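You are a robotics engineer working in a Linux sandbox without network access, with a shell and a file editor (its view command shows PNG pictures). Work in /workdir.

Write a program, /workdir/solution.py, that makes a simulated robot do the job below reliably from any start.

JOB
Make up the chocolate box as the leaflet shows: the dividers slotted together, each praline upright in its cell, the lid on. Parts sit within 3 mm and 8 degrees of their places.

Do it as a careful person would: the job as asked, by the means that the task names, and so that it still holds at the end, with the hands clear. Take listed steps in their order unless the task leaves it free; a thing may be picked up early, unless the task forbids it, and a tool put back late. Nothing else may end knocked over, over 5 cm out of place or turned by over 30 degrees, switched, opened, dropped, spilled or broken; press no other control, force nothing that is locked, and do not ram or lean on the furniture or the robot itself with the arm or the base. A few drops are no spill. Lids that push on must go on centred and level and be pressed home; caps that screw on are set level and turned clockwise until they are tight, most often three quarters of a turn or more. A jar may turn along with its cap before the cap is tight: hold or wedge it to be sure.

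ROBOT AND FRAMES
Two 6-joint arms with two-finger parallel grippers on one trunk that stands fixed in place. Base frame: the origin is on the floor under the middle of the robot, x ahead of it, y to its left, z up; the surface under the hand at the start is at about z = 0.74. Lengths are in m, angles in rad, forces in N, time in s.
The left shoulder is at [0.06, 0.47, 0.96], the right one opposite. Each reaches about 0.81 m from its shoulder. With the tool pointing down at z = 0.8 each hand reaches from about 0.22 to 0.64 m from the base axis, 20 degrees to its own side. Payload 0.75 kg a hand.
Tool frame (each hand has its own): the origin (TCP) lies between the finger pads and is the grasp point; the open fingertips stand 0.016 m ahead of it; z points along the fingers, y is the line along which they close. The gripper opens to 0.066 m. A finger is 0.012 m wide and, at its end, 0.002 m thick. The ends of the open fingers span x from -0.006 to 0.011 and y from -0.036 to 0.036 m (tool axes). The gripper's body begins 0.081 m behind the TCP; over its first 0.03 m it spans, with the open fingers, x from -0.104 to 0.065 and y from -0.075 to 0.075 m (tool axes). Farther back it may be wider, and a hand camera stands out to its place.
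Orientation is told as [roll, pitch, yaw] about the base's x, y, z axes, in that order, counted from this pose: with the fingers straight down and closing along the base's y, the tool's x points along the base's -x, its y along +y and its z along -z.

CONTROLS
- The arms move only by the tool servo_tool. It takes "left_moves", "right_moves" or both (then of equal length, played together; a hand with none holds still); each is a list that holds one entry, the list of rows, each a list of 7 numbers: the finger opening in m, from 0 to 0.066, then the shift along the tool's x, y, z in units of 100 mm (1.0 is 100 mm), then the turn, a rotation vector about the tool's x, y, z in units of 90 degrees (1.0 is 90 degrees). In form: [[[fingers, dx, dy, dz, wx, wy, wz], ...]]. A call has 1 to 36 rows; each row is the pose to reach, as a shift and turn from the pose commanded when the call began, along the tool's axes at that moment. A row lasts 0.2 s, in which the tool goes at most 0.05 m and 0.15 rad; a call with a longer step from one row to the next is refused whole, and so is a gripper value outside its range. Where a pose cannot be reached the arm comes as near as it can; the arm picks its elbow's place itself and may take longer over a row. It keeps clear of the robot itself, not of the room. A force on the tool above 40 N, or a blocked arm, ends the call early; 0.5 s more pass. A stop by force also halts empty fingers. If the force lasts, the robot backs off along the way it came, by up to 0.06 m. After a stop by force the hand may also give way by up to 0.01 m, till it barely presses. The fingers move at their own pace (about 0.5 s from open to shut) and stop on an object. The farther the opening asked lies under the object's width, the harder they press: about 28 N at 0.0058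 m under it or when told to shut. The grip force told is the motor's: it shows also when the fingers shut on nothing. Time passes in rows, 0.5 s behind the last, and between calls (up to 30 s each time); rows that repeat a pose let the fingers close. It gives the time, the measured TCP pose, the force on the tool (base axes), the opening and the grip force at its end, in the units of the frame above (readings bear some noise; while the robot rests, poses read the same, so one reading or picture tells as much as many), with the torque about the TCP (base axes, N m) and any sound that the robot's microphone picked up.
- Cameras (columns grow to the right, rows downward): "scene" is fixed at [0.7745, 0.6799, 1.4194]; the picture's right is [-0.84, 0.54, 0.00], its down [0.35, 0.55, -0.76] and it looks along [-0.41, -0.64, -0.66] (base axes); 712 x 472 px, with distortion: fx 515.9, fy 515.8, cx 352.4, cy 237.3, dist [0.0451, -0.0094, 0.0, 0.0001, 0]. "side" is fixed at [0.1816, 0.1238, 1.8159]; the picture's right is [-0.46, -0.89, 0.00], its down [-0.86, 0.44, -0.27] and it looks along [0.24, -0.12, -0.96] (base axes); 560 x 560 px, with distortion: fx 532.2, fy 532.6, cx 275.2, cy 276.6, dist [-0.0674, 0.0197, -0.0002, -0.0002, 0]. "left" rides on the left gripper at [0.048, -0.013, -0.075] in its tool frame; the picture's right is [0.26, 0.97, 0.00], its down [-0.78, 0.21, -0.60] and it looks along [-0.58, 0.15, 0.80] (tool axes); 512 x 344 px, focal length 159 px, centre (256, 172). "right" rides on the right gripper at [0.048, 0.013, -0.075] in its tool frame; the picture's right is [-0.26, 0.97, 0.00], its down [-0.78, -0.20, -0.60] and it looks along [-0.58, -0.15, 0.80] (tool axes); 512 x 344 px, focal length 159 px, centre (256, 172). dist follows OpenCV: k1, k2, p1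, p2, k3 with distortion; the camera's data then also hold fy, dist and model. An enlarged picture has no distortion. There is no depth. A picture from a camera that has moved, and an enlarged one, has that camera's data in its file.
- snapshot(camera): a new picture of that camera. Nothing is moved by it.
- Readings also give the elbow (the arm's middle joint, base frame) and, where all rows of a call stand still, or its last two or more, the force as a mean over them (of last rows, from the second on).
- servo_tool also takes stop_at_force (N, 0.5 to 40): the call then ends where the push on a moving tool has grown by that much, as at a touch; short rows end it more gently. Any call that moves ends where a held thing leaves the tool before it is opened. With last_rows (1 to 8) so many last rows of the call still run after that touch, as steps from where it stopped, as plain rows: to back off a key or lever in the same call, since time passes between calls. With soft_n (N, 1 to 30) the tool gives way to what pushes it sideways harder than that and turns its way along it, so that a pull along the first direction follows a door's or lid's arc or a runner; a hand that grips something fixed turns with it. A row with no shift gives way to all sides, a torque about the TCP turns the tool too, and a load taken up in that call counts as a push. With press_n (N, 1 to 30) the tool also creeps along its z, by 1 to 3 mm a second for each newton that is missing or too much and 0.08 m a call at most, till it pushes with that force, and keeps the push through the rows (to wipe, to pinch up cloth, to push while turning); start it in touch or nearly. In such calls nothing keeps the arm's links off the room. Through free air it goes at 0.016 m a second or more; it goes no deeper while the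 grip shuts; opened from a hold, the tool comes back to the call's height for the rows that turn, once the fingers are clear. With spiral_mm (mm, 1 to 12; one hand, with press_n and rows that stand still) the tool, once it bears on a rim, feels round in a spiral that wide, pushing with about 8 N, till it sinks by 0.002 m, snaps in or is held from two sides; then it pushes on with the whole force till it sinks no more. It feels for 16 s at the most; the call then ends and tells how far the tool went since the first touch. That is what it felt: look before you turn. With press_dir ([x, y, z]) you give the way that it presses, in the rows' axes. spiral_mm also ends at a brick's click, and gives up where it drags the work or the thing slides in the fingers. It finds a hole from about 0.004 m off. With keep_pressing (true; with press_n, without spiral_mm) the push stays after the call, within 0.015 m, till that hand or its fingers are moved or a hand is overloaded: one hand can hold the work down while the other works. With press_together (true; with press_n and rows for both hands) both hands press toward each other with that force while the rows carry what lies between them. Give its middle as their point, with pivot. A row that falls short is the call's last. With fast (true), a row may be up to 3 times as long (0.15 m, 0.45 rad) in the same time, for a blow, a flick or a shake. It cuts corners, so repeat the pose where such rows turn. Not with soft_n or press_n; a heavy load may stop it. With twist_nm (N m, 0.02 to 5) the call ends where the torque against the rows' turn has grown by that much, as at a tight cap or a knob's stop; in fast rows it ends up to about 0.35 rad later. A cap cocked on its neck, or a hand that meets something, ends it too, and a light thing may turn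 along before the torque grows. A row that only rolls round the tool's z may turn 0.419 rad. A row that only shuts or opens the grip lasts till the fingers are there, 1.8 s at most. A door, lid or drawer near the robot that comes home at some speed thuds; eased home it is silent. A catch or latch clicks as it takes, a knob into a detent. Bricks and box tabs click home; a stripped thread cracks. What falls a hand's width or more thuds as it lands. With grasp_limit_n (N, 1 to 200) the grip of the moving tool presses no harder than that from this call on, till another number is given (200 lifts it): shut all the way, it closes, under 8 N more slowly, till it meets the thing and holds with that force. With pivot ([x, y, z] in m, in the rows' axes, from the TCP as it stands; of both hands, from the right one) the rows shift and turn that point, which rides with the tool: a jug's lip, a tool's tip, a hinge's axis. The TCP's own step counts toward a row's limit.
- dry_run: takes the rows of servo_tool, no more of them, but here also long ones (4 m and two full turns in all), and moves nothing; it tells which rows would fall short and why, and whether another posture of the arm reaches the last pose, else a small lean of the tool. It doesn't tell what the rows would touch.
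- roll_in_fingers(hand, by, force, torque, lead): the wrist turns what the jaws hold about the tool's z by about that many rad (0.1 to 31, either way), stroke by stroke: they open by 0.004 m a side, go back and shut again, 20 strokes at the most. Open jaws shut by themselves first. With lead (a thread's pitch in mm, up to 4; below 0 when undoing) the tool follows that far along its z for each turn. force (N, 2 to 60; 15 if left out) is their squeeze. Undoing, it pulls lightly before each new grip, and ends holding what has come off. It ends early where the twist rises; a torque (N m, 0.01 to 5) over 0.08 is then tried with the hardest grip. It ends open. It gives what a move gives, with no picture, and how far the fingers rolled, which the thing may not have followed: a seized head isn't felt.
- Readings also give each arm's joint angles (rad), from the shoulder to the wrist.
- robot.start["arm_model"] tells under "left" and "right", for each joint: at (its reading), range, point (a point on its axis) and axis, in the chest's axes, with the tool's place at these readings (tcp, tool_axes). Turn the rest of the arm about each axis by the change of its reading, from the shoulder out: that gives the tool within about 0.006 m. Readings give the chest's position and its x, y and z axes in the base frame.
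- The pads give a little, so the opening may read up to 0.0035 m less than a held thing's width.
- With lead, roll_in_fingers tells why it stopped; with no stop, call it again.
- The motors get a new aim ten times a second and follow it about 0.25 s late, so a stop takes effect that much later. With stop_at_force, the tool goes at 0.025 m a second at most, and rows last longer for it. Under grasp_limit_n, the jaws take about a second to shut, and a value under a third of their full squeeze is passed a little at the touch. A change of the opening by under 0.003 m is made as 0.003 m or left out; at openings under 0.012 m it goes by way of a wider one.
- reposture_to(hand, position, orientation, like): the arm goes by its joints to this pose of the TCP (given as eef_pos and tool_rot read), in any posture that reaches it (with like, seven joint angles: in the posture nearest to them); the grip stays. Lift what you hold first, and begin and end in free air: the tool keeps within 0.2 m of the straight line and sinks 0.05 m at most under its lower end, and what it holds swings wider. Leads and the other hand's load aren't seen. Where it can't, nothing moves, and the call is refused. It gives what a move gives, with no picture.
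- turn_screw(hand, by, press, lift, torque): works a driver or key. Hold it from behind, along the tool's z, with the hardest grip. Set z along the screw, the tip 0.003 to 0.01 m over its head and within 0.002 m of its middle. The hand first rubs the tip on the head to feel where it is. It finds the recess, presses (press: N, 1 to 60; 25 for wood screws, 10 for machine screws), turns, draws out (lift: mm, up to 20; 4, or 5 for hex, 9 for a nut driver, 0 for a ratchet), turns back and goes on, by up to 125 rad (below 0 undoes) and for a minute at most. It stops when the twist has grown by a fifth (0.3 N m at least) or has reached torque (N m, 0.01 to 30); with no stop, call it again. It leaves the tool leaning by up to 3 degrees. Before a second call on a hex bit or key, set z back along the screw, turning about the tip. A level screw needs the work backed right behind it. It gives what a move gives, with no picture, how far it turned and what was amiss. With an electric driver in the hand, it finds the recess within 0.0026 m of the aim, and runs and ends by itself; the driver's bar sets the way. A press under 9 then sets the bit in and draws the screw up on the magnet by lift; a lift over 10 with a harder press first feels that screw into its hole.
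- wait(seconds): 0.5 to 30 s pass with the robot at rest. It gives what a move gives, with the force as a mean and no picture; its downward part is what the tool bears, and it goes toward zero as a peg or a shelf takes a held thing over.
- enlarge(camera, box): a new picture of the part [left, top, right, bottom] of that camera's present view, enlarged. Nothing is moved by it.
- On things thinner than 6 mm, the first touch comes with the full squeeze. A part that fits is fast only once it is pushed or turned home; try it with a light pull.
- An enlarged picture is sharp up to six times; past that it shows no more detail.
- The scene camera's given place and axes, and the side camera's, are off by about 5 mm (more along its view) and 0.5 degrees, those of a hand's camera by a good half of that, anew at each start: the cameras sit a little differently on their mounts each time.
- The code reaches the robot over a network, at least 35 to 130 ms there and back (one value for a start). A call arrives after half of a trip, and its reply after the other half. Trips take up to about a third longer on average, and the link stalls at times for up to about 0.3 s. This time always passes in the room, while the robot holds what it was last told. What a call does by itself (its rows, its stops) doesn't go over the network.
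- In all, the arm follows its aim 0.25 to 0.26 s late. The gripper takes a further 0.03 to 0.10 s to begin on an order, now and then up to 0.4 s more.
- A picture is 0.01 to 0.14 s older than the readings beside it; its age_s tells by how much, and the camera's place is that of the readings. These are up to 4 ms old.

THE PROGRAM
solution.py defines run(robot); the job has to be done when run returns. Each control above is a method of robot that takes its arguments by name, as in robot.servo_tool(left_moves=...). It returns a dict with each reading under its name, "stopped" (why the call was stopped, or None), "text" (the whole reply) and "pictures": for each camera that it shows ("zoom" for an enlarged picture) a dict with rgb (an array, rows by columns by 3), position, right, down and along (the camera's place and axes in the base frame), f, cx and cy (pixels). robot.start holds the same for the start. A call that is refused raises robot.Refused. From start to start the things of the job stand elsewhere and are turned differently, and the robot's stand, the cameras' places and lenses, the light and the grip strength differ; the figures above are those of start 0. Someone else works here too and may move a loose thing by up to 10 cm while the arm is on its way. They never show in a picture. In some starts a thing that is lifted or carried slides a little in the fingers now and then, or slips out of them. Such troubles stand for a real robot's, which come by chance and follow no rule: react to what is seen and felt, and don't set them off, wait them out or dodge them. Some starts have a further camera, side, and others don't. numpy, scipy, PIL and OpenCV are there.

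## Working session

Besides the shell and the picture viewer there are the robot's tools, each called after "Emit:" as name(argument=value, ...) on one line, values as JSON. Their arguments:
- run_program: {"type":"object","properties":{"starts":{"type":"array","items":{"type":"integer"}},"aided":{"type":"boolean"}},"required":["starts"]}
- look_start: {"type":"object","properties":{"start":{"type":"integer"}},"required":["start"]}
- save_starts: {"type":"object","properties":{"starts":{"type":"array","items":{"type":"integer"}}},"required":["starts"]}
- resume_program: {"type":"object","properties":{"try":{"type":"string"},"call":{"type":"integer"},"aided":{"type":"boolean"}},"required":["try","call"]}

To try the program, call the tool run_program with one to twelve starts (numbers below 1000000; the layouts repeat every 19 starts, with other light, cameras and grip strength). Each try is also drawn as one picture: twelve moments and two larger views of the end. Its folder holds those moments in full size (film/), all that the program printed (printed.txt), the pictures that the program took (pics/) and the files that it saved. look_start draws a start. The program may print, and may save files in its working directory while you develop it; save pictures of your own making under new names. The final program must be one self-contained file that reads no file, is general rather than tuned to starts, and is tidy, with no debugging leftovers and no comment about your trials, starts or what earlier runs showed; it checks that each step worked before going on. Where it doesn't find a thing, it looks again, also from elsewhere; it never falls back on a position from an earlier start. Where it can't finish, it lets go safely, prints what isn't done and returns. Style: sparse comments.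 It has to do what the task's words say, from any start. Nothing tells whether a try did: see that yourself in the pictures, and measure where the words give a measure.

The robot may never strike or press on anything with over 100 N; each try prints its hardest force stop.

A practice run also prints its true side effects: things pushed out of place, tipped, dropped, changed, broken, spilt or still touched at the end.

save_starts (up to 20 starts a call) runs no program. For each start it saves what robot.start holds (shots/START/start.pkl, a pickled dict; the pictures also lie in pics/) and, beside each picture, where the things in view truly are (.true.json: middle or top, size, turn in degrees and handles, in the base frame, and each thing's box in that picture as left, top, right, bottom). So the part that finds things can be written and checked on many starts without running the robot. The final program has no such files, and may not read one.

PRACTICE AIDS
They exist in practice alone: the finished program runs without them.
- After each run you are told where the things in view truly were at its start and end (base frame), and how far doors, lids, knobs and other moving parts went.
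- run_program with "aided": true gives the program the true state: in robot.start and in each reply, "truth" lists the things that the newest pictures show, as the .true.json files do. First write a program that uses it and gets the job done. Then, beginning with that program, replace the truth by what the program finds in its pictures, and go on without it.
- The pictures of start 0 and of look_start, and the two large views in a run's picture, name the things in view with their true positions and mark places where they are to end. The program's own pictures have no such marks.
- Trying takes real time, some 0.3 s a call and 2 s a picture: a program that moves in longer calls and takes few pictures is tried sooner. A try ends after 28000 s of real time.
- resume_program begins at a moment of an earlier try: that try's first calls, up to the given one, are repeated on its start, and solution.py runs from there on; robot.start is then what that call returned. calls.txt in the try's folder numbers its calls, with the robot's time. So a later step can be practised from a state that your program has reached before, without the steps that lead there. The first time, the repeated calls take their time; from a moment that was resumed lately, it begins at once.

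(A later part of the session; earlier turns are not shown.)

```bash
cd /workdir; cat src/75_dividers.py
```

```text
# ---------------------------------------------------------------- dividers

LONG_PLACE = flat(0, 0, FLOOR, 0)
SHORT_PLACES = [flat(x * MM, 0, FLOOR, np.pi / 2) for x in (0, 40, -40)]
IN_HOLDER = (1 * MM, 2 * MM, 0.5 * MM, 1.5 * DEG, 0.1 * DEG, 1.5 * DEG)
IN_HAND = (4 * MM, 0.5 * MM, 4 * MM, 0.15 * DEG, 4 * DEG, 0.5 * DEG)
KNOWN_IN_HAND = (0.3 * MM, 0.4 * MM, 0.2 * MM, 0.3 * DEG, 0.2 * DEG, 0.4 * DEG)
IN_BOX = (0.5 * MM, 3 * MM, 3 * MM, 2 * DEG, 1 * DEG, 3 * DEG)
ON_FLOOR = (0.5 * MM, 2 * MM, 0.3 * MM, 1 * DEG, 0.2 * DEG, 2 * DEG)
ENTRY = RIM - FLOOR


def shifted(pose, lengthwise=(0,), up=(0,)):
    return [pose @ Pose([x * MM, 0, z * MM]) for x in lengthwise for z in up]


def drawn_to_end(view, pose):
    """A short divider's pose, slid lengthwise to where the view shows its nearer end."""
    shifts, end = np.arange(-20, 20, 0.05) * MM, np.sign((pose.inv @ view.pose.p)[0]) * SHORT.length / 2 * MM
    at, beyond = view.project(pose @ [[x, 0, DIVIDER_HEIGHT] for x in (end, end + np.sign(end) * MM)])
    scale = norm(beyond - at)
    edge, found = find_edges(view, at[None], (beyond - at)[None] / scale, GOLD, 14 * scale)
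    misses = view.project(pose @ [[end + x, 0, DIVIDER_HEIGHT] for x in shifts]) - edge
    return pose @ Pose([shifts[np.linalg.norm(misses, axis=1).argmin()] * found[0], 0, 0])


class DividerStep:
    """The left hand sets one divider, watched by the right hand's camera."""

    def __init__(self, table, kind, place):
        self.table, self.arm, self.kind, self.place = table, table.left, kind, place
        self.held, self.inside, self.lost_at = None, False, None
        self.strict, self.bias, self.along, self.depth, self.skew = 3, np.zeros(3), kind.along, kind.depth, kind.skew

    def run(self):
        for _ in range(16):
            try:
                if self.holds():
                    if self.enter():
                        self.seat()
                elif not self.inside:
                    self.fetch()
                elif self.correct():
                    return self.table.packed.append((self.kind, self.place))
            except Stopped:
                self.lost_at = self.arm.pose.p
        raise Trouble("a divider could not be set")

    def grasp(self, pose):
        arm = self.arm
        tool = level(pose, pose.p[2]) @ pinch(self.along, 0, DIVIDER_HEIGHT - self.depth, 0)
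        lean = np.clip((arm.stretch(tool) - 0.58) / 0.2, 0, 0.07)
        R = turn(np.cross(tool.p - arm.chain.shoulder, UP) / arm.stretch(tool) * lean)
        return Pose(tool @ [0, 0, TIP], R @ tool.R) @ Pose([0, 0, -TIP])

    def handy(self, pose):
        """The way round in which the hand best reaches it."""
        ways = [way for way in both_ways(pose) if self.arm.can(self.grasp(way) + UP * 0.04, 0.6)]
        if not ways:
            raise Trouble("a divider is out of reach")
        return min(ways, key=lambda way: abs(wrap(way.yaw - self.arm.bearing(way.p))))

    def pinch(self, pose):
        arm, goal = self.arm, self.grasp(pose)
        arm.opening = 0.016
        arm.line(goal + UP * 0.012, goal, step=0.006)
        arm.trim(goal, (0, 0, TIP), (0.8, 0.8, 1.2), 8)
        x, _, z = goal.R.T @ level(pose, 0).R[:, 0]
        self.held = Pose((arm.pose.inv @ pose).p * [1, 0, 1], turn([0, np.arctan2(-z, x), 0]))
        arm.grip(0, grasp_limit_n=200)
        log('pinched',round(arm.gap*1e3,2),arm.pose.inv@pose)  #DBG
        return self.holds()

    def holds(self):
        return self.arm.opening == 0 and 0.2 * MM < self.arm.gap < 3.5 * MM

    def let_go(self):
        arm = self.arm
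        arm.grip(0.014)
        arm.line(arm.pose + UP * 0.016, arm.pose + UP * 0.046, step=0.008)

    def fetch(self):
        table, arm, kind = self.table, self.arm, self.kind
        if self.lost_at is not None or not table.dividers[kind]:
            self.search(arm.chain.shoulder + [0.38, -0.15, 0] if self.lost_at is None else self.lost_at)
        pose = self.handy(table.dividers[kind].pop())
        self.lost_at = pose.p
        arm.opening = 0.036
        table.travel(arm, self.grasp(pose) + UP * 0.05)
        for shifts, sigma, reach in ((range(-21, 22, 7), STANDING, (8, 4, 2, 1)), ((0,), IN_HOLDER, (3, 1.5, 1))):
            view = table.zoom(arm, corners(kind, pose), (8 + max(shifts)) * MM)
            fit = Fit.best([view], [*kind, *kind.holder], shifted(pose, shifts), [SHINE, GOLD], sigma, reach)
            log('close',view.n,fit.pose,round(fit.share,2),fit.count); keep(view,[(kind,fit.pose)],[fit])  #DBG
            if fit.share < 0.4:
                return
            pose = fit.pose
            arm.line(self.grasp(pose) + UP * 0.02, step=0.01)
        if self.pinch(pose):
            arm.line(arm.pose + UP * 0.012, step=0.006)
        else:
            self.let_go()

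    def search(self, near):
        self.arm.opening = WIDE
        for views in self.table.searches(self.arm, np.r_[near[:2], TABLE]):
            self.table.find_dividers(views, self.kind)
            if self.table.dividers[self.kind]:
                return self.table.station()
        raise Trouble("a divider is not found")

    def tool(self, height, askew=0):
        return self.table.box @ (self.place + self.bias) @ flat(0, 0, height, askew * self.skew) @ self.held.inv

    def fit(self, views, guesses, sigma):
        table = self.table
        others = [(BOX, table.box)] + [(kind, table.box @ place) for kind, place in table.packed
                                       if kind is not self.kind or norm(place.p - self.place.p) > MM]
        fit = Fit.best(views, self.kind, guesses, [SHINE, GOLD], sigma, others=others)
        log('  fit: hand',self.arm.pose.inv@fit.pose,'place',(table.box@self.place).inv@turned_like(fit.pose,table.box@self.place),round(fit.share,2),fit.count,self.arm.force); [keep(v,[(self.kind,fit.pose)],[fit]) for v in views]  #DBG
        return fit

    def measure(self, sigma):
        """Measures the box and the divider in the hand; tells whether both were seen."""
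        guess = self.arm.pose @ self.held
        views = self.table.watch([(self.kind, guess)])
        if not views:
            return False
        fit = self.fit_held(views, [guess], sigma)
        if fit.share < 0.6 and sigma is IN_HAND:
            tilted = [guess @ moved([0, 0, 0, 0, angle * DEG, 0]) for angle in (-8, 0, 8)]
            lengthwise = (-12, -6, 0, 6, 12) if self.kind is LONG else (0,)
            slid = self.fit_held(views, [pose for each in tilted for pose in shifted(each, lengthwise, (0, -5, 5))], sigma)
            fit = slid if slid.share > fit.share + 0.05 else fit
        if fit.share > 0.4:
            self.held = self.arm.pose.inv @ fit.pose
        if self.kind is SHORT:
            self.find_slot(views)
        return True

    def fit_held(self, views, guesses, sigma):
        if self.kind is SHORT:
            sigma = (0.2 * MM, *sigma[1:])
            guesses = [drawn_to_end(views[0], self.fit(views, guesses, sigma).pose)]
        return self.fit(views, guesses, sigma)

    def find_slot(self, views):
        """Shifts the aim toward where the long divider stands."""
        table = self.table
        others = [(BOX, table.box), (SHORT, self.arm.pose @ self.held)] + table.contents(table.box)[1:]
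        fit = Fit(views, LONG, table.box @ LONG_PLACE, [SHINE, GOLD], ON_FLOOR, (3, 1.5, 1), others=others)
        slot = table.box.inv @ fit.pose @ [self.place.p[0], 0, DIVIDER_HEIGHT / 2]
        log('  slot',slot*1e3,round(fit.share,2),fit.count); [keep(v,[(LONG,fit.pose)],[fit]) for v in views]  #DBG
        if fit.share > 0.5:
            self.bias = np.clip(slot - self.place.p, -1.2 * MM, 1.2 * MM) * [0.5, 1, 0]

    def choose_way(self):
        """Which way round and askew it enters: within reach, and with its face toward the watching camera."""
        arm, sight, options = self.arm, self.table.right.camera.p - self.table.box @ self.place.p, []
        for self.place, self.skew in product(both_ways(self.place), (self.kind.skew, -self.kind.skew)):
            if all(arm.can(self.tool(0.04, askew), 0.595) for askew in (0, 1)):
                tool, face_on = self.tool(0), abs(self.tool(0, 1).R[:, 1] @ sight)
                options.append((arm.stretch(tool) - 0.02 * (tool.R[:, 0] @ sight + face_on), self.place, self.skew))
        if not options:
            raise Trouble("the box is out of reach")
        _, self.place, self.skew = min(options, key=lambda option: option[0])

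    def aim(self, height, askew, within):
        """Tells whether it got there; it backs off from what it lands on."""
        arm, goal, middle = self.arm, self.tool(height, askew), self.held @ [0, 0, DIVIDER_HEIGHT / 2]
        arm.line(goal, step=0.004)
        if (arm.pose @ middle - goal @ middle)[2] > 4.5 * MM:
            log('  blocked',height,goal.inv@arm.pose,arm.force)  #DBG
            arm.line(arm.pose + UP * 0.004)
            return False
        arm.trim(goal, middle, within)
        return True

    def enter(self):
        """Lowers the divider askew between the walls and turns it straight there; tells whether it got in."""
        table, arm = self.table, self.arm
        low = 0.005 if self.kind is LONG else ENTRY - 0.003
        self.choose_way()
        table.travel(arm, self.tool(ENTRY + 0.012, 1))
        if not self.measure(IN_HAND):
            table.recover_box()
            return False
        self.inside = True
        hover = partial(self.aim, ENTRY + 0.003, 1, (1.2, 1.2, 1.5))
        return (hover() and self.measure(IN_HAND) and hover()
                and self.aim(low, 1, (0.9, 0.9, 1)) and self.aim(low, 0, (0.8, 0.8, 1.2)))

    def height(self):
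        return ((self.table.box @ self.place).inv @ self.arm.pose @ self.held).p[2]

    def seat(self):
        """Lowers it to the floor, a short one through the slots, and lets go; if it lands on something, lifts it out."""
        arm = self.arm
        above = 0.0015 if self.kind is LONG else 0.0125
        for _ in range(4):
            arm.line(self.tool(above + 0.001), step=0.004)
            if self.height() > above + 0.006:
                log('  ON TOP',self.height(),arm.force)  #DBG
                return arm.line(arm.pose + UP * 0.025, step=0.005)
            self.measure(KNOWN_IN_HAND)
            if self.aim(above, 0, (0.6, 0.6, 1.2)) and self.kind is SHORT:
                arm.line(self.tool(0.006), step=0.003)
                log('  mouth',(self.table.box @ self.place).inv @ arm.pose @ self.held,arm.force)  #DBG
                arm.trim(self.tool(0.005), self.held.p, (1.2, 1.2, 1.8), 6)
                if self.height() < 0.008:
                    arm.line(self.tool(0.001), step=0.003)
            log('  seat',_,(self.table.box @ self.place).inv @ arm.pose @ self.held,arm.force,round(arm.gap*1e3,2))  #DBG
            if not self.holds() or self.height() < 0.0075:
                break
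        return self.let_go() if not self.holds() or self.height() < 0.016 else arm.line(arm.pose + UP * 0.025, step=0.005)

    def outlooks(self):
        box = self.table.box
        above, aside = self.grasp(self.handy(box @ self.place)) + UP * 0.046, box.R[:, 0] * 0.055 * (self.kind is SHORT)
        return sorted([above + aside, above + -aside], key=self.arm.stretch) + [above]

    def inspect(self):
        """Where the divider stands, from its place."""
        views = self.table.overlook(self.outlooks, [(self.kind, self.place)])
        place = self.table.box @ self.place
        turned = [place @ flat(0, 0, 0, angle * DEG) for angle in (-13, -6, 6, 13) if self.kind is SHORT]
        fit = self.fit(views, shifted(place, up=(0, 5, 10)) + turned, IN_BOX)
        return place.inv @ fit.pose if fit.share > 0.5 else None

    def correct(self):
        """Tells whether the divider sits in its place; if it is off, sets it anew."""
        miss = self.inspect()
        if miss is None:
            raise Trouble("a divider has fallen")
        aside = max(abs((miss @ [x, 0, 0.01])[1]) for x in (-0.04, 0.04))
        log(' CHECK',self.kind.length,miss,round(aside*1e3,1))  #DBG
        centred = self.kind is SHORT or aside < 1.4 * MM and (abs((miss @ [0, 0, 0.01])[1]) < 0.8 * MM or self.strict <= 0)
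        if centred and aside < 2.5 * MM and miss.p[2] < 2 * MM and miss.tilt < 6 * DEG:
            return True
        self.strict -= 1
        pose = self.handy(self.table.box @ self.place @ miss)
        self.place = turned_like(self.place, self.table.box.inv @ pose)
        self.table.travel(self.arm, self.grasp(pose) + UP * 0.03)
        if self.pinch(pose):
            self.seat()
        else:
            self.let_go()
        return False

    def straighten(self):
        """Squares a short divider again that has turned during packing; there is little room between the pralines."""
        arm, self.along, self.depth = self.arm, 10 * MM, 4.5 * MM
        for _ in range(3):
            miss = self.inspect()
            log(' SQUARE',miss,true_miss(self.table,0,self.place))  #DBG
            if miss is None or abs(miss.yaw) < 4 * DEG:
                return
            goal = self.grasp(self.handy(self.table.box @ self.place))
            arm.opening = 0.0122
            self.table.travel(arm, goal + UP * 0.03)
            for pose in (goal + UP * 0.009, goal):
                arm.line(pose, step=0.005)
                arm.trim(pose, (0, 0, TIP), (0.8, 0.6, 1), 10)
            arm.grip(0, grasp_limit_n=200)
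            log('  squared',arm.gap,goal.inv@arm.pose)  #DBG
            arm.grip(0.0122)
            arm.line(arm.pose + UP * 0.016, arm.pose + UP * 0.046, step=0.008)
```

```bash
cd /workdir; cat src/70_table.py src/90_run.py; cat dev/ed.py dev/st.sh dev/chk.py
```

```text
# ---------------------------------------------------------------- what stands where; the box

TIP = 16 * MM
PAD = np.array([2.5 * MM, 0, TIP])
RESTING = (0.02, 0.02, 6 * MM, 5 * DEG, 5 * DEG, 0.2)
LEVEL = (0.02, 0.02, 0.7 * MM, 0.3 * DEG, 0.3 * DEG, 0.2)


def pinch(x, y, z, yaw, lean=0.0):
    """Tool pose with the fingertips at this point."""
    return Pose([x, y, z], pointing_down(yaw, lean)) @ Pose([0, 0, -TIP])


def apart(a, b):
    """Distance and angle between two poses of a thing whose ends are alike."""
    change = (b.inv @ turned_like(a, b)).vector
    return norm(change[:3]), norm(change[3:])


def both_ways(pose):
    return [pose, pose @ flat(0, 0, 0, np.pi)]


def hand_coloured(rgb):
    dark = ((rgb.max(-1) < 90) & (likeness(rgb, RED) < 0.5)).astype(np.uint8)
    return cv2.dilate(cv2.morphologyEx(dark, cv2.MORPH_OPEN, np.ones((3, 3))), np.ones((7, 7)))


class Table(Cell):
    def __init__(self, robot):
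        super().__init__(robot)
        self.lid, self.dividers, self.sweets, self.packed = None, {LONG: [], SHORT: []}, [], []
        self.holders, self.relief = [], None

    # ------------------------------------------------------------ finding

    def searches(self, arm, near):
        """Sets of pictures of a growing area."""
        views = []
        for side, slant in ((0, 0), (0.6, 0.3), (-0.6, 0.3)):
            if self.visit(arm, self.viewpoint(arm, near, 0.3, side, slant)):
                views.append(self.look(arm))
                yield views
        for each in self.arms:
            self.park(each)
        yield self.survey()

    def close_up(self, arm, shape, guess, stuffs, sigma, reach=(6, 3, 1.5, 1), others=()):
        view = self.zoom(arm, corners(shape, guess))
        fit = Fit([view], shape, guess, stuffs, sigma, reach, others=others)
        log('close',arm.side,view.n,fit.pose,round(fit.share,2),fit.count); keep(view,[(shape,fit.pose)],[fit])  #DBG
        return fit

    def clear_ground(self, *spared):
        things = [(self.box, 163, 83), (self.lid, 168, 88)]
        things += [(pose, kind.length, 20) for kind, poses in self.dividers.items() for pose in poses]
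        clear = (self.front > 0) & (GRID[..., 0] < 0.72) & ~self.leaflet
        for pose, length, width in things:
            if pose is not None and not any(pose is other for other in spared):
                clear &= ~footprint(pose, length + 20, width + 24)
        return clear

    def chart(self, spared=None):
        """Notes how high things stand on the table, but for the praline at spared."""
        heights = np.where(self.mats, BOARD, TABLE) + np.minimum(np.cumsum(self.leaflet, 0) * CELL * 2.2, 0.2)
        heights[~self.clear_ground(self.box) & (self.front > 0) & (GRID[..., 0] < 0.72) & ~self.leaflet] = BOARD + 0.04
        for pose in self.holders:
            heights[footprint(pose, 110, 36) & self.mats] = BOARD + 0.04
        heights[footprint(self.box, 169, 89)] = TABLE + RIM
        for point in self.sweets:
            if spared is None or norm(point - spared) > 0.012:
                heights[np.linalg.norm(GRID - point[:2], axis=-1) < 0.016] = point[2] + 0.013
        self.relief = heights.astype(np.float32)

    def clearance(self, tool, gap):
        points = tool @ np.vstack([finger_points(gap), HAND_POINTS])
        at = np.clip(np.round((points[:, :2] - GRID[0, 0]) / CELL).astype(int), 0, np.array(GRID.shape[:2]) - 1)
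        return (points[:, 2] - self.relief[at[:, 0], at[:, 1]]).min()

    def open_ground(self, arm):
        """Points between the shoulders on level ground with room round them, the handiest first."""
        ground = self.relief
        uneven = (cv2.morphologyEx(ground, cv2.MORPH_GRADIENT, np.ones((3, 3))) > 0) | (ground > BOARD + MM)
        uneven |= (self.front < 0.02) | (np.abs(GRID[..., 1]) > abs(arm.chain.shoulder[1]))
        room = cv2.distanceTransform((~uneven).astype(np.uint8), cv2.DIST_L2, 3) * CELL
        value = np.minimum(room, 0.07) - 2 * (np.linalg.norm(GRID - arm.chain.shoulder[:2], axis=-1) - 0.43) ** 2
        value -= 0.02 * np.abs(GRID[..., 1] - 0.25 * arm.outward) + (room < 0.02)
        for _ in range(6):
            at = np.unravel_index(value.argmax(), value.shape)
            value[np.linalg.norm(GRID - GRID[at], axis=-1) < 0.05] = -9
            yield np.r_[GRID[at], ground[at]]

    def let_go(self, arm):
        """Sets down what the hand still holds, and parks it."""
        if arm.opening == 0 and arm.gap > 0.3 * MM:
            self.chart()
            point = next(self.open_ground(arm))
            self.travel(arm, pinch(*point + UP * 0.017, arm.bearing(point)))
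            arm.grip(0.04)
        self.rise(arm)
        arm.opening = WIDE
        self.park(arm)

    def box_in(self, views):
        for guess in [self.box] + box_candidates(views, bool(self.packed)):
            fit = Fit(views, BOX, turned_like(guess, self.box), [RED], FREE, (8, 4, 2), 4 * MM, self.contents(guess))
            if fit.share > 0.55 and not (self.lid and norm(fit.pose.p - self.lid.p) < 0.06):
                return level(fit.pose, fit.pose.p[2])
        return None

    def find_box(self, arm):
        for views in self.searches(arm, self.box.p):
            guess = self.box_in(views)
            if guess:
                self.box = guess
                self.visit(arm, self.viewpoint(arm, guess.p + UP * RIM / 2, 0.22))
                fit = self.close_up(arm, BOX, guess, [RED], FREE, others=self.contents(guess))
                if fit.share > 0.6:
                    self.box = fit.pose
                    return
        raise Trouble("the box is not found")

    def sweets_in(self, views):
        views = [copy(view) for view in views]
        for view in views:
            view.hidden = view.hidden.copy()
            for shape, pose in ((BOX, self.box), (LID, self.lid)):
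                if pose and view.depth(corners(shape, pose)).min() > 0:
                    view.paint(view.hidden, corners(shape, pose))
        return praline_candidates(views, self.clear_ground())

    def contents(self, box):
        return [(shape, box @ place) for shape, place in self.packed]

    def lid_in(self, views):
        guesses = [guess + UP * rise for guess in lid_candidates(views) if self.packed or norm(guess.p - self.box.p) > 0.06
                   for rise in ((0,) if norm(guess.p - self.box.p) > 0.1 else (0, 0.012, 0.024))]
        fits = [Fit(views, LID, guess, [RED], RESTING, (8, 5, 3, 2), 4 * MM) for guess in guesses]
        fits = [fit for fit in fits if fit.share > 0.35]
        return max(fits, key=lambda fit: fit.count).pose if fits else None

    def find_dividers(self, views, kind):
        self.dividers[kind] = []
        clear = self.clear_ground(self.lid) & (np.linalg.norm(GRID - self.left.chain.shoulder[:2], axis=-1) < 0.66)
        if self.lid:
            clear &= ~footprint(self.lid, 184, 60)
        guesses = divider_candidates(views, kind.length, clear)[:1 if kind is LONG else 3]
        self.dividers[kind] = [Fit(views, kind, guess, [SHINE], STANDING, (3, 2), 3 * MM).pose for guess in guesses]

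    def take_stock(self):
        views = self.survey()
        own = [view for view in views if view.pose.p[1] > -0.05]
        self.front = table_front(views)
        self.mats, self.leaflet = ground_marks(views)
        self.mats &= ~footprint(self.box, 185, 105)
        self.lid = self.lid_in(own)
        self.find_dividers(own, LONG)
        self.find_dividers(own, SHORT)
        self.holders = self.dividers[LONG] + self.dividers[SHORT]
        self.sweets = self.sweets_in(views)
        log('stock',.16-self.front[0,340],self.lid,list(self.dividers.values()),np.array(self.sweets)[:,:2].round(3).tolist())  #DBG

    # ------------------------------------------------------------ the box

    def standing_things(self):
        taken = ~self.clear_ground(self.box)
        for sweet in self.sweets[:9]:
            taken |= np.linalg.norm(GRID - sweet[:2], axis=-1) < 0.022
        return taken

    def work_spot(self):
        """A place on the bare table where both hands reach all of the box."""
        taken = (self.standing_things() | self.mats | (self.front < 4 * MM)).astype(np.float32)
        left, right = (arm.chain.shoulder[:2] for arm in self.arms)
        facing = np.arctan2(GRID[..., 1] - left[1], GRID[..., 0] - left[0])

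        def score(mean):
            R = about_z(mean.yaw)[:2, :2]
            to_left = np.max([np.linalg.norm(GRID + R @ [x, 0] - left, axis=-1) for x in (-0.04, 0.04)], 0)
            to_right = np.max([np.linalg.norm(GRID + R @ [x, y] - right, axis=-1)
                               for x in (-0.06, 0.06) for y in (-0.02, 0.02)], 0)
            cost = ((np.maximum(to_left - 0.53, 0) / 0.03) ** 2 + (np.maximum(to_right - 0.6, 0) / 0.06) ** 2
                    + (wrap(mean.yaw - facing, np.pi) / 0.8) ** 2)
            return 8 - cost - 3000 * mean(taken, border(163, 83, -99, 4)) - 30 * mean(taken, border(163, 83, -99, 14))

        value, spot = matches(score, TABLE, 1, 0, np.arange(0, 180, 7.5) * DEG)[0]
        log('spot',spot,value)  #DBG
        if value < -8:
            raise Trouble("there is no room for the box")
        return spot

    def bring_box(self, arm):
        for _ in range(6):
            try:
                self.find_box(arm)
                distance, angle = apart(self.box, self.spot)
                if distance < 0.012 and angle < 6 * DEG:
                    return
                self.carry_box(arm, self.spot)
            except Stopped:
                self.let_go(arm)
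        raise Trouble("the box could not be brought within reach")

    def carry_box(self, arm, spot):
        walls = [(x, y, 0) for x in range(-50, 51, 20) for y in (-40.25, 40.25)] + cuboid((-80.25, 80.25), (-10, 10), (90,))
        depth, opening = (8 * MM, 0.013) if self.packed else (14 * MM, 0.03)
        options = []
        for x, y, yaw in walls:
            for lean in np.arange(0, 0.65, 0.1):
                for back in (0, 180):
                    grip = pinch(x * MM, y * MM, RIM - depth, (yaw + back) * DEG, lean)
                    for goal in both_ways(spot) + [flat(*spot.p + [0.06, 0, 0], self.box.yaw)]:
                        stretch = max(arm.stretch(self.box @ grip), arm.stretch(goal @ grip))
                        cost = (np.hypot(x, y) / 50) ** 2 + (lean / 0.3) ** 2 + (max(stretch - 0.53, 0) / 0.03) ** 2
                        cost += abs(wrap(goal.yaw - self.box.yaw)) + 50 * (apart(goal, spot)[0] > 0.01)
                        options += [(cost, grip, goal)] if stretch < 0.58 else []
        options.sort(key=lambda option: option[0])
        for _, grip, goal in options:
            spin = wrap(goal.yaw - self.box.yaw)
            way = [flat(*(self.box.p + (goal.p - self.box.p) * k), self.box.yaw + spin * k) for k in np.linspace(0, 1, 7)]
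            if all(arm.can(pose @ grip + UP * 0.03, 0.59) for pose in way):
                break
        else:
            raise Trouble("the box is out of reach")
        taken = self.standing_things()
        lift = UP * (0.04 if any((footprint(pose, 175, 95) & taken).any() for pose in way) else 0.018)
        log('carry',grip,goal,lift)  #DBG
        arm.opening = 0.03
        self.travel(arm, self.box @ grip + UP * 0.03)
        fit = self.close_up(arm, BOX, self.box, [RED], STANDING, others=self.contents(self.box))
        arm.opening = opening
        if fit.share < 0.5:
            return
        arm.line(fit.pose @ grip + UP * 0.018, fit.pose @ grip)
        arm.trim(fit.pose @ grip, within=(1.5, 1.5, 1.5))
        arm.grip(0, grasp_limit_n=200)
        log('wall',arm.gap)  #DBG
        if 0.4 * MM < arm.gap < 4 * MM:
            arm.line(arm.pose + lift, *[pose @ grip + lift for pose in way[1:]])
            arm.line(goal @ grip + UP * MM, step=0.008)
            self.box = goal
        arm.grip(min(opening, 0.02))
        arm.line(arm.pose + UP * 0.035)
        arm.opening = WIDE

    def station(self):
        """Sets the right hand's camera beside the box."""
        for side in (0, 0.3, -0.3):
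            pose = self.viewpoint(self.right, self.box.p + UP * RIM, 0.33, side, 0.45, ahead=0.45)
            self.right.opening = WIDE
            if pose and (norm(pose.p - self.right.pose.p) < 0.03 or self.visit(self.right, pose)):
                return
        raise Trouble("there is no view of the box")

    def track_box(self, view, things=()):
        """Fits the box near where it was last seen."""
        guess, others = level(self.box, TABLE), self.contents(self.box) + list(things)
        fit = Fit([view], BOX, guess, [RED], LEVEL, (8, 4, 2, 1), others=others)
        if fit.share < 0.72:
            nearby = [guess @ Pose(shift) for shift in np.array(cuboid((-9, 9), (-6, 6), (0,))) * MM]
            other = Fit.best([view], BOX, nearby, [RED], LEVEL, (8, 4, 2, 1), others=others)
            fit = other if other.count > fit.count else fit
        log('  watch',view.n,fit.pose,round(fit.share,2),fit.count); keep(view,[(BOX,fit.pose)],[fit])  #DBG
        return fit

    def watch(self, things=()):
        """Both hands' views of the box and of things at it, in the left arm's frame; None if the box is gone."""
        views, poses = [], []
        points = np.vstack([corners(BOX, self.box)] + [corners(*thing) for thing in things])
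        for arm in self.arms:
            view = self.zoom(arm, points)
            fit = self.track_box(view, things)
            if fit.share < 0.5:
                return None
            views.append(view)
            poses.append(fit.pose)
        self.box = poses[0]
        views[1].pose = poses[0] @ poses[1].inv @ views[1].pose
        self.mask(views[1], self.right)
        views[1].hidden &= hand_coloured(views[1].rgb)
        return views

    def overlook(self, poses, things=()):
        """Watches the box and things in it (box axes), with the left hand at the first of poses() that it reaches."""
        for _ in range(3):
            self.left.opening = WIDE
            if any(pose and self.left.can(pose, 0.6) and self.visit(self.left, pose) for pose in poses()):
                views = self.watch([(shape, self.box @ place) for shape, place in things])
                if views:
                    return views
                self.recover_box()
        raise Trouble("the box is not seen")

    def recover_box(self):
        """Finds the box with the right hand and sets it back, while the left one waits aside."""
        self.park(self.left)
        self.bring_box(self.right)
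        self.station()


# ---------------------------------------------------------------- the job

def steps(table):
    sweets, shorts = PralineWork(table), [DividerStep(table, SHORT, place) for place in SHORT_PLACES]

    def set_out():
        table.park(table.right)
        table.spot = table.work_spot()
        table.bring_box(table.left)
        table.box = turned_like(table.box, flat(0, 0, 0, -np.pi / 2))
        table.park(table.left)
        table.station()

    def pralines():
        for colour, place in FILLING:
            if all(norm(place.p - other.p) > MM for _, other in table.packed):
                sweets.pack(colour, place)

    def squaring():
        table.station()
        for tolerance in np.linspace(2.3, 3.2, 6) * MM:
            for short in shorts:
                short.straighten()
            misses = sweets.off_centre(tolerance)
            if not misses:
                return
            for miss in misses:
                with suppress(Stopped):
                    sweets.nudge(*miss)
        raise Trouble("a praline could not be centred")

    return [("finding the box", table.calibrate),
            ("finding the parts", table.take_stock),
            ("finding the pralines", sweets.take_stock),
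            ("bringing the box within reach", set_out),
            ("the long divider", DividerStep(table, LONG, LONG_PLACE).run),
            *[(f"short divider {k + 1}", short.run) for k, short in enumerate(shorts)],
            ("the pralines", pralines),
            ("checking the filling", squaring),
            ("the lid", LidStep(table).run)]


def persist(step):
    for _ in range(2):
        try:
            return step()
        except Stopped:
            continue
    return step()


def run(robot):
    table = Table(robot)
    left_to_do = steps(table)
    try:
        while left_to_do:
            table.tag=left_to_do[0][0]; log('STEP',table.tag,table.left.reply['t'])  #DBG
            persist(left_to_do[0][1])
            left_to_do.pop(0)
        print("The chocolate box is made up.")
    except Exception as trouble:
        import traceback; log(traceback.format_exc())  #DBG
        print(f"Stopped: {trouble}. Not done: {', '.join(name for name, _ in left_to_do)}.")
    for arm in table.arms:
        try:
            persist(partial(table.let_go, arm))
        except (Trouble, robot.Refused) as trouble:
            print(f"The {arm.side} hand is not clear: {trouble}.")
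    dump(table)  #DBG
import re
def sub(f,a,b):
    f='/workdir/src/'+f; s=open(f).read(); assert s.count(a)==1,(f,a,s.count(a)); open(f,'w').write(s.replace(a,b))
def func(f,name,new):
    """replace a whole function or method"""
    f='/workdir/src/'+f; L=open(f).read().split('\n')
    i=[k for k,l in enumerate(L) if re.match(r'\s*def '+name+r'\(',l) and len(l)-len(l.lstrip())<=4]; assert len(i)==1,(name,i); i=i[0]
    ind=len(L[i])-len(L[i].lstrip()); j=i+1
    while j<len(L) and (not L[j].strip() or len(L[j])-len(L[j].lstrip())>ind): j+=1
    while not L[j-1].strip(): j-=1
    if new is None: L[i:j+(1 if ind else 2)]=[]
    else: L[i:j]=new.strip('\n').split('\n')
    open(f,'w').write('\n'.join(L))
for d in /workdir/runs/$1_*; do echo $(basename $d) $(grep -c NUDGE $d/log.txt) nudges $(grep -c STOP $d/log.txt) stops $(grep -c stand_up $d/log.txt) standups $(grep -c PACK $d/log.txt) packs $(grep -c CHECK $d/log.txt) checks $(grep -c 'lid gripped' $d/log.txt) lid $(grep -c carry $d/log.txt) carry $(grep -c pinched $d/log.txt) pinched $(grep -c squared $d/log.txt) squared; done
for d in /workdir/runs/$1_*; do awk -v d=$(basename $d) '/^STEP/{s=$0} /^STOP/{print d, "|", substr(s,6,16), "|", $0}' $d/log.txt; done | sed 's/; the commanded pose is now the measured one//' | cut -c1-190
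# usage: chk.py file ; lines: start | box x y yaw | 8 pralines x y (order red gold blue white blue white gold red)
import sys,re,glob,numpy as np
np.set_printoptions(precision=1,suppress=True,linewidth=200)
C='RGBWBWGR'; ALL=[]
for l in open(sys.argv[1]):
    v=[float(x) for x in l.replace('|',' ').split()]
    if not v: continue
    s,bx,by,yaw=v[:4]; P=np.array(v[4:]).reshape(-1,2); a=np.radians(yaw)
    if np.sin(a)<0: a+=np.pi
    R=np.array([[np.cos(a),-np.sin(a)],[np.sin(a),np.cos(a)]]); L=(P-[bx,by])@R
    cells=np.array([(60-40*k,side*20) for side in (-1,1) for k in range(4)])
    idx=[np.linalg.norm(L-c,axis=1).argmin() for c in cells]; E=L[idx]-cells
    ok=''.join(C[i] for i in idx)=='RGBWBWGR'
    rot=(E[:,1]*cells[:,0]-E[:,0]*cells[:,1]).sum()/(cells**2).sum(); rot=np.clip(rot,-.0087,.0087); E2=E-rot*np.c_[-cells[:,1],cells[:,0]]
    print(int(s),'order',ok,'r',np.linalg.norm(E2,axis=1),'mean(base)',E2.mean(0)@R.T,'sd',E2.std(0))
    ALL.append(E2@R.T)
A=np.array(ALL); print('base: mean',A.mean((0,1)),'sd',A.std((0,1)).round(2).tolist(),'within-run sd',(A-A.mean(1,keepdims=True)).std((0,1)).round(2).tolist(),'run-mean sd',A.mean(1).std(0).round(2).tolist())
```

```bash
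cd /workdir; cat src/30_shapes.py src/40_arm.py
```

```text
# ---------------------------------------------------------------- the things (mm; origin in the middle of the underside)

TABLE = 0.74
BOARD = TABLE + 6 * MM
FLOOR = 3.2 * MM
RIM = 30 * MM
DIVIDER_HEIGHT = 21 * MM
LID_HEIGHT = 14 * MM


def cuboid(xs, ys, zs):
    return [(x, y, z) for x in xs for y in ys for z in zs]


def plate(outline):
    return Part([(x, y, z) for x, z in outline for y in (-1, 1)], GOLD)


def top_edge(x0, x1):
    return Part(cuboid((x0, x1), (-1, 1), (21, 21.02)), SHINE)


def tooth(x0, x1, bevel0, bevel1):
    return [plate([(x0, 10.5), (x0, 18), (x0 + bevel0, 21), (x1 - bevel1, 21), (x1, 18), (x1, 10.5)]),
            top_edge(x0 + bevel0, x1 - bevel1)]


class Divider:
    """A kind of divider: its solids, its holder's, where it is pinched (mm) and how far askew it enters the box."""

    def __init__(self, parts, length, holder, along, depth, skew):
        self.parts, self.length, self.along, self.depth, self.skew = parts, length, along * MM, depth * MM, skew * DEG
        self.holder = [Part(cuboid((-holder, holder), (1.4 * s, 9.4 * s), (0, 6)), OTHER) for s in (-1, 1)]

    def __iter__(self):
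        return iter(self.parts)


BOX = ([Part(cuboid((-81.5, 81.5), (39 * s, 41.5 * s), (0, 30)), RED) for s in (-1, 1)]
       + [Part(cuboid((79 * s, 81.5 * s), (-39, 39), (0, 30)), RED) for s in (-1, 1)]
       + [Part(cuboid((-79, 79), (-39, 39), (0, 4.4)), OTHER)])
LONG = Divider([plate([(-78.5, 0), (78.5, 0), (78.5, 10.5), (-78.5, 10.5)])] + tooth(-78.5, -41.35, 0, 1.35)
               + tooth(-38.65, -1.35, 1.35, 1.35) + tooth(1.35, 38.65, 1.35, 1.35) + tooth(41.35, 78.5, 1.35, 0),
               length=157, holder=47, along=-20, depth=9, skew=15)
SHORT = Divider([plate([(-38.5, 10.5), (38.5, 10.5), (38.5, 21), (-38.5, 21)]), top_edge(-38.5, 38.5)]
                + [plate([(38.5 * s, 0), (2.7 * s, 0), (1.35 * s, 3), (1.35 * s, 10.5), (38.5 * s, 10.5)]) for s in (-1, 1)],
                length=77, holder=24, along=12, depth=7, skew=20)
LID = ([Part(cuboid((-84, 84), (-44, 44), (0, 14)), RED),
        Part(cuboid((-80.3, 80.3), (-40.3, 40.3), (14, 14.05)), OTHER),
        Part(cuboid((-84.3, 84.3), (-9, 9), (0.2, 14.3)), GOLD)]
       + [Part(cuboid((3 * s,), (-9, 9), (14, 25)) + cuboid((22 * s, 39 * s), (-9, 9), (14, 38)), GOLD) for s in (-1, 1)])


def lathe(profile, stuff):
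    angles = np.arange(18) * 20 * DEG
    return Part([(r * np.cos(a), r * np.sin(a), z) for r, z in profile for a in angles], stuff)


# A praline's origin is the middle of its cup's rim.
CUP_HEIGHT = 11 * MM
DOMES = {RED: [(11.9, 0), (11.7, 3.5), (10.3, 7), (7, 9.1), (2, 9.8)],
         GOLD: [(12.2, 0), (12.1, 6.5), (11.1, 8.9), (8.5, 10)],
         BLUE: [(12.2, 0), (11.5, 2.9), (9, 6.9), (5.4, 9.8), (1.3, 11.3)],
         WHITE: [(12.3, 0), (12.1, 4.6), (10.9, 7.4), (7.5, 9), (3, 9.3)]}
PRALINE = {colour: [lathe([(10.7, -10.7), (13.3, 0)], CUP), lathe(dome, colour)] for colour, dome in DOMES.items()}


def fingertips(gap):
    return [Part([(x, s * (gap * 500 + y), z) for x, y, z in cuboid((-2.5, 7.6), (0, 1.45), (16,))
                  + [(-11.4, 2.1, -14), (14.8, 2.1, -14), (-11.4, 14.7, -14), (13.5, 14.7, -14)]], DARK) for s in (-1, 1)]


def finger_hulls(gap):
    """Corner lists (m, tool axes) that enclose the fingers."""
    hulls = (cuboid((-3.3, 8.4), (-0.5, 2.2), (16.7,)) + cuboid((-19, 21), (3.5, 26), (-40,)),
             cuboid((-19, 20), (4, 24), (-36,)) + cuboid((-23, 29), (4.5, 27), (-47, -58))
             + cuboid((-23, 26), (4.5, 30), (-81,)))
    return [(np.array(hull) * MM + [0, gap / 2, 0]) * [1, s, 1] for hull in hulls for s in (-1, 1)]


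HAND_HULLS = [np.array(cuboid((-104, 70), (-78, 78), (-62, -125))) * MM,
              np.array(cuboid((-70, 50), (-45, 45), (-125, -240))) * MM]
HAND_POINTS = np.array(cuboid(range(-104, 70, 13), range(-78, 79, 13), (-81,))
                       + cuboid((30, 50, 70), range(-39, 40, 13), (-64,))
                       + cuboid((-104, -60, 70), (-78, 0, 78), (-100, -125))
                       + cuboid((-70, 50), (-45, 45), range(-145, -250, -20))) * MM


def finger_points(gap):
    """Points on the fingers' outer edges (m, tool axes)."""
    return np.array([(x, s * (gap * 500 + y), 16 - h) for h in np.r_[0:20:0.5, 20:60:4] for s in (-1, 1)
                     for x in (-2.5 - 0.3 * h, 2.5, 7.6 + 0.24 * h) for y in (0, 1.45 + 0.44 * h)]) * MM


# ---------------------------------------------------------------- arms

JOINTS = [0, 1, 3, 4, 5, 6]
WIDE = 0.066
WRIST = np.array([0, 0, -0.2])
BASE_FRONT, BASE_TOP, POST, TRUNK = 0.19, 0.855, 0.13, 0.14


class Chain:
    """Kinematics of one arm."""

    def __init__(self, start, side):
        model = start["arm_model"][side]
        chest = Pose(start["chest position"], Rotation.from_matrix(np.array(start["chest axes"]).T).as_matrix())
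        self.rest, self.limits = np.array(model["at"])[JOINTS], np.array(model["range"])[JOINTS]
        self.points = chest @ np.array(model["point"])[JOINTS]
        axes = np.array(model["axis"])[JOINTS] @ chest.R.T
        self.axes = axes / np.linalg.norm(axes, axis=1, keepdims=True)
        self.tool = chest @ Pose(model["tcp"], Rotation.from_matrix(np.array(model["tool_axes"]).T).as_matrix())
        self.shoulder = self.points[1]

    def frames(self, q):
        frames = [Pose()]
        for axis, point, angle in zip(self.axes, self.points, q - self.rest):
            R = turn(axis * angle)
            frames.append(frames[-1] @ Pose(point - R @ point, R))
        return frames

    def pose(self, q):
        return self.frames(q)[-1] @ self.tool

    def joints(self, goal, seed=None):
        if seed is None:
            swing, way = heading(goal @ WRIST - self.shoulder), self.axes[0, 2]
            q = np.array([way * swing, 0.5, 1.3, 0, 1.3, wrap(way * (swing + np.pi / 2 - heading(goal.R[:, 1])))])
        else:
            q = np.array(seed)
        for _ in range(40):
            frames = self.frames(q)
            pose = frames[-1] @ self.tool
            miss = np.r_[goal.p - pose.p, turn_of(goal.R @ pose.R.T)]
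            if np.abs(miss).max() < 1e-6:
                if seed is None:
                    q[5] = wrap(q[5])
                return q
            axes = np.array([f.R @ axis for f, axis in zip(frames, self.axes)])
            points = np.array([f @ point for f, point in zip(frames, self.points)])
            slopes = np.c_[np.cross(axes, pose.p - points), axes].T
            change = np.linalg.solve(slopes.T @ slopes + 1e-6 * np.eye(6), slopes.T @ miss)
            q += change * min(1, 0.4 / np.abs(change).max())
        return None


class Arm:
    """Moves by true poses: offsets hold the calibration; the aim leads each joint by its sag and friction."""

    def __init__(self, robot, side):
        self.robot, self.side, self.chain = robot, side, Chain(robot.start, side)
        self.outward = np.sign(self.chain.shoulder[1])
        self.offsets, self.way, self.learned = np.zeros(6), np.zeros(6), np.zeros((2, 6))
        self.opening = WIDE
        self.read(robot.start)
        self.lens = View(robot.start["pictures"][side])
        self.given_mount = self.mount = self.chain.pose(self.q).inv @ self.lens.pose
        self.anchor()

    def read(self, reply):
        R = Rotation.from_euler("xyz", reply[self.side + "_tool_rot"]).as_matrix() @ pointing_down(0)
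        self.q = np.array(reply[self.side + "_joint angles"])[JOINTS]
        exact = self.chain.joints(Pose(reply[self.side + "_eef_pos"], R), self.q)
        self.q = self.q if exact is None else exact
        self.gap = reply[self.side + "_finger_gap"]
        self.force = np.array(reply[self.side + "_wrist_force"])
        self.reply = reply

    @property
    def pose(self):
        return self.chain.pose(self.q + self.offsets)

    @property
    def camera(self):
        return self.pose @ self.mount

    def lead(self, q, way):
        out = norm((self.chain.pose(q) @ WRIST - self.chain.shoulder)[:2]) - 0.4
        sag = np.array([0, -0.8 - 3.3 * out, -0.48, 0, 0, 0])
        friction = np.array([0.1, 0.75 + 1.5 * out, 0.32, 0.2, 0.27, 0.22])
        return (sag + way * friction) * DEG + ((1 - way) * self.learned[0] + (1 + way) * self.learned[1]) / 2

    def bearing(self, point):
        return heading(point - self.chain.shoulder)

    def stretch(self, pose):
        return norm(pose @ WRIST - self.chain.shoulder)

    def can(self, pose, most=0.58):
        """Whether the pose is within easy reach, clear of the robot's body and of the wrist's singular posture."""
        hand = pose @ HAND_POINTS
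        at_body = (np.hypot(*(hand - self.chain.shoulder).T[:2]) < POST) | (np.hypot(*hand.T[:2]) < TRUNK)
        if self.stretch(pose) > most or (at_body | (hand[:, 0] < BASE_FRONT) & (hand[:, 2] < BASE_TOP)).any():
            return False
        q = self.chain.joints(pose)
        if q is None or q[4] <= 0.15:
            return False
        to_limits = ((q - self.offsets)[:, None] - self.chain.limits) * [1, -1]
        return bool((to_limits.min(1) > [0.12, 0.04, 0.12, 0.12, 0.12, 0.12]).all())

    def hulls(self):
        pose, frames = self.pose, self.chain.frames(self.q + self.offsets)
        cube = np.array(cuboid(*[(-0.045, 0.045)] * 3))
        forearm = np.vstack([frames[3] @ self.chain.points[2] + cube, pose @ WRIST + cube])
        return [pose @ hull for hull in finger_hulls(self.gap) + HAND_HULLS] + [forearm]

    def play(self, aims, **options):
        """Plays joint aims as rows; tells whether they ran to their end."""
        for first in range(0, len(aims), 36):
            origin, rows = self.chain.pose(self.aim).inv, []
            for self.aim in aims[first:first + 36]:
                step = (origin @ self.chain.pose(self.aim)).vector
                rows.append([float(v) for v in (self.opening, *step[:3] * 10, *step[3:] * 2 / np.pi)])
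            self.read(self.robot.servo_tool(**{self.side + "_moves": [rows]}, **options))
            shortfall = max(map(float, re.findall(r"short by ([\d.]+) m", self.reply["text"])), default=0)
            if 'out of reach' in self.reply['text']: log('SHORTFALL',[l for l in self.reply['text'].splitlines() if 'reach' in l])  #DBG
            if self.reply["stopped"] or shortfall > 2.5 * MM:
                log('STOP',self.side,self.reply["stopped"],self.force,self.reply['t'],self.pose)  #DBG
                return False
        return True

    def send(self, aims, **options):
        if not self.play(aims, **options):
            reason = self.reply["stopped"] or "out of reach"
            self.back_off()
            raise Stopped(f"the {self.side} arm was stopped: {reason}")

    def anchor(self):
        """Rows count from a command that cannot be read; this sets it outright."""
        self.aim = self.q + self.lead(self.q, self.way)
        pose = self.chain.pose(self.aim)
        angles = Rotation.from_matrix(pose.R @ pointing_down(0)).as_euler("xyz")
        before=self.q  #DBG
        with suppress(self.robot.Refused):
            self.read(self.robot.reposture_to(hand=self.side, position=pose.p.tolist(), orientation=angles.tolist(),
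                                              like=list(self.reply[self.side + "_joint angles"])))
        log('anchor',self.side,((self.q-before)/DEG).round(1),(self.learned/DEG).round(1).tolist(),self.reply['stopped'])  #DBG

    def back_off(self):
        start = self.aim = self.q
        end = self.chain.joints(self.chain.pose(start) + UP * 0.04, start)
        self.play([start + (end - start) * k / 6 for k in range(1, 7)] if end is not None else [start])
        self.way = np.sign(self.q - start) * (np.abs(self.q - start) > 0.3 * DEG)
        self.anchor()

    def learn(self, before):
        lag = self.aim - self.q - self.lead(self.q, self.way)
        for row, way in zip(self.learned, (-1, 1)):
            row += 0.3 * np.clip(lag, -0.6 * DEG, 0.6 * DEG) * (self.way == way) * ((self.q - before) * way > 0.25 * DEG)

    def follow(self, path, **options):
        """Leads the joints along these true angles."""
        aims, aim, at, before = [], self.aim, self.q.copy(), self.q
        for q in path:
            q = q - self.offsets
            go = np.abs(q - at) > 0.1 * DEG
            self.way, at = np.where(go, np.sign(q - at), self.way), np.where(go, q, at)
            last, aim = aim, np.where(go, q + self.lead(q, self.way), aim)
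            count = self.rows_between(last, aim, 0.048, 0.145)
            aims += [last + (aim - last) * k / count for k in range(1, count + 1)]
        self.send(aims, **options)
        self.learn(before)

    def rows_between(self, a, b, shift, angle):
        for count in range(1, 200):
            poses = [self.chain.pose(a + (b - a) * k / count) for k in range(count + 1)]
            steps = np.array([(p.inv @ q).vector for p, q in zip(poses, poses[1:])])
            if (np.linalg.norm(steps.reshape(-1, 2, 3), axis=-1) <= [shift, angle]).all():
                break
        return count

    def line(self, *goals, step=0.02, **options):
        path, q, at = [], self.q + self.offsets, self.pose
        for goal in goals:
            spin = turn_of(goal.R @ at.R.T)
            count = int(max(norm(goal.p - at.p) / step, norm(spin) / min(0.12, 12 * step))) + 1
            for k in np.arange(1, count + 1) / count:
                q = self.chain.joints(Pose(at.p + (goal.p - at.p) * k, turn(spin * k) @ at.R), q)
                if q is None:
                    raise Trouble("a place is out of reach")
                path.append(q)
            at = goal
        self.follow(path, **options)

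    def slopes(self, point):
        """How each joint moves a point of the tool outward, sideways and up, and how it turns the tool about z."""
        frames = self.chain.frames(self.q + self.offsets)
        axes = np.array([f.R @ axis for f, axis in zip(frames, self.chain.axes)])
        pivots = np.array([f @ pivot for f, pivot in zip(frames, self.chain.points)])
        R = about_z(self.bearing(self.pose.p))
        return np.c_[np.cross(axes, self.pose @ point - pivots) @ R, axes[:, 2]].T, R

    def trim(self, goal, point=(0, 0, 0), within=(0.6, 0.6, 1.2), tries=16):
        """Brings a point of the tool within so many mm (outward, sideways, up) of its goal.

        The joints stick and slip by about a millimetre, so it tries repeatedly and with as few as will do."""
        within, extra = np.r_[np.array(within) * MM, 0.7 * DEG], np.zeros(6)
        trail=[]  #DBG
        for attempt in range(tries + 1):
            slopes, R = self.slopes(point)
            miss = np.r_[(goal @ point - self.pose @ point) @ R, turn_of(goal.R @ self.pose.R.T)[2]]
            trail.append(miss[:3]*1e3)  #DBG
            good = (np.abs(miss) < within * max(1, 2 * attempt / tries)).all()
            if good or attempt == tries or norm(miss[:3]) > 0.02:
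                log('     trim',attempt,good,(miss/[MM,MM,MM,DEG]).round(1),np.min(trail,0).round(1),np.max(trail,0).round(1))  #DBG
                return good
            joints = np.array([4 if abs(slopes[0, 4]) > 0.11 else 2, 0, 1, 5])
            change, active = np.zeros(6), np.zeros(4, bool)
            for _ in range(3):
                active |= np.abs(miss - slopes @ change) > 0.9 * within
                change[joints[active]] = np.linalg.lstsq(slopes[active][:, joints[active]], miss[active], rcond=0.02)[0]
            change *= min(1, 1.5 * DEG / np.abs(change).max())
            before, self.way = self.q, np.sign(change)
            extra *= np.sign(extra) == self.way
            self.send([self.q + 0.8 * change + extra + self.lead(self.q, self.way)])
            self.learn(before)
            stuck = (self.q - before) * self.way < 0.35 * np.abs(change)
            extra = stuck * np.clip(extra + self.way * np.array([0.07, 0.14, 0.1, 0, 0.13, 0.15]) * DEG, -DEG, DEG)

    def swing(self, goal, step=0.035, **options):
        a, b = self.q + self.offsets, self.chain.joints(goal)
        if b is None:
            raise Trouble("a place is out of reach")
        count = self.rows_between(a, b, step, 4 * step)
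        self.follow([a + (b - a) * k / count for k in range(1, count + 1)], **options)

    def carry(self, goal):
        """Across at the greater of the two heights."""
        height = max(self.pose.p[2], goal.p[2])
        self.line(self.pose + UP * (height - self.pose.p[2]))
        self.swing(goal + UP * (height - goal.p[2]), step=0.025)
        self.line(goal)

    def grip(self, opening, **options):
        self.opening = opening
        self.send([self.aim], **options)

    def relax(self, opening, **options):
        """Moves the fingers with the joints aimed at the middle of their friction, where they creep least."""
        self.opening, self.way = opening, np.zeros(6)
        self.send([self.q + self.lead(self.q, self.way)], **options)
```

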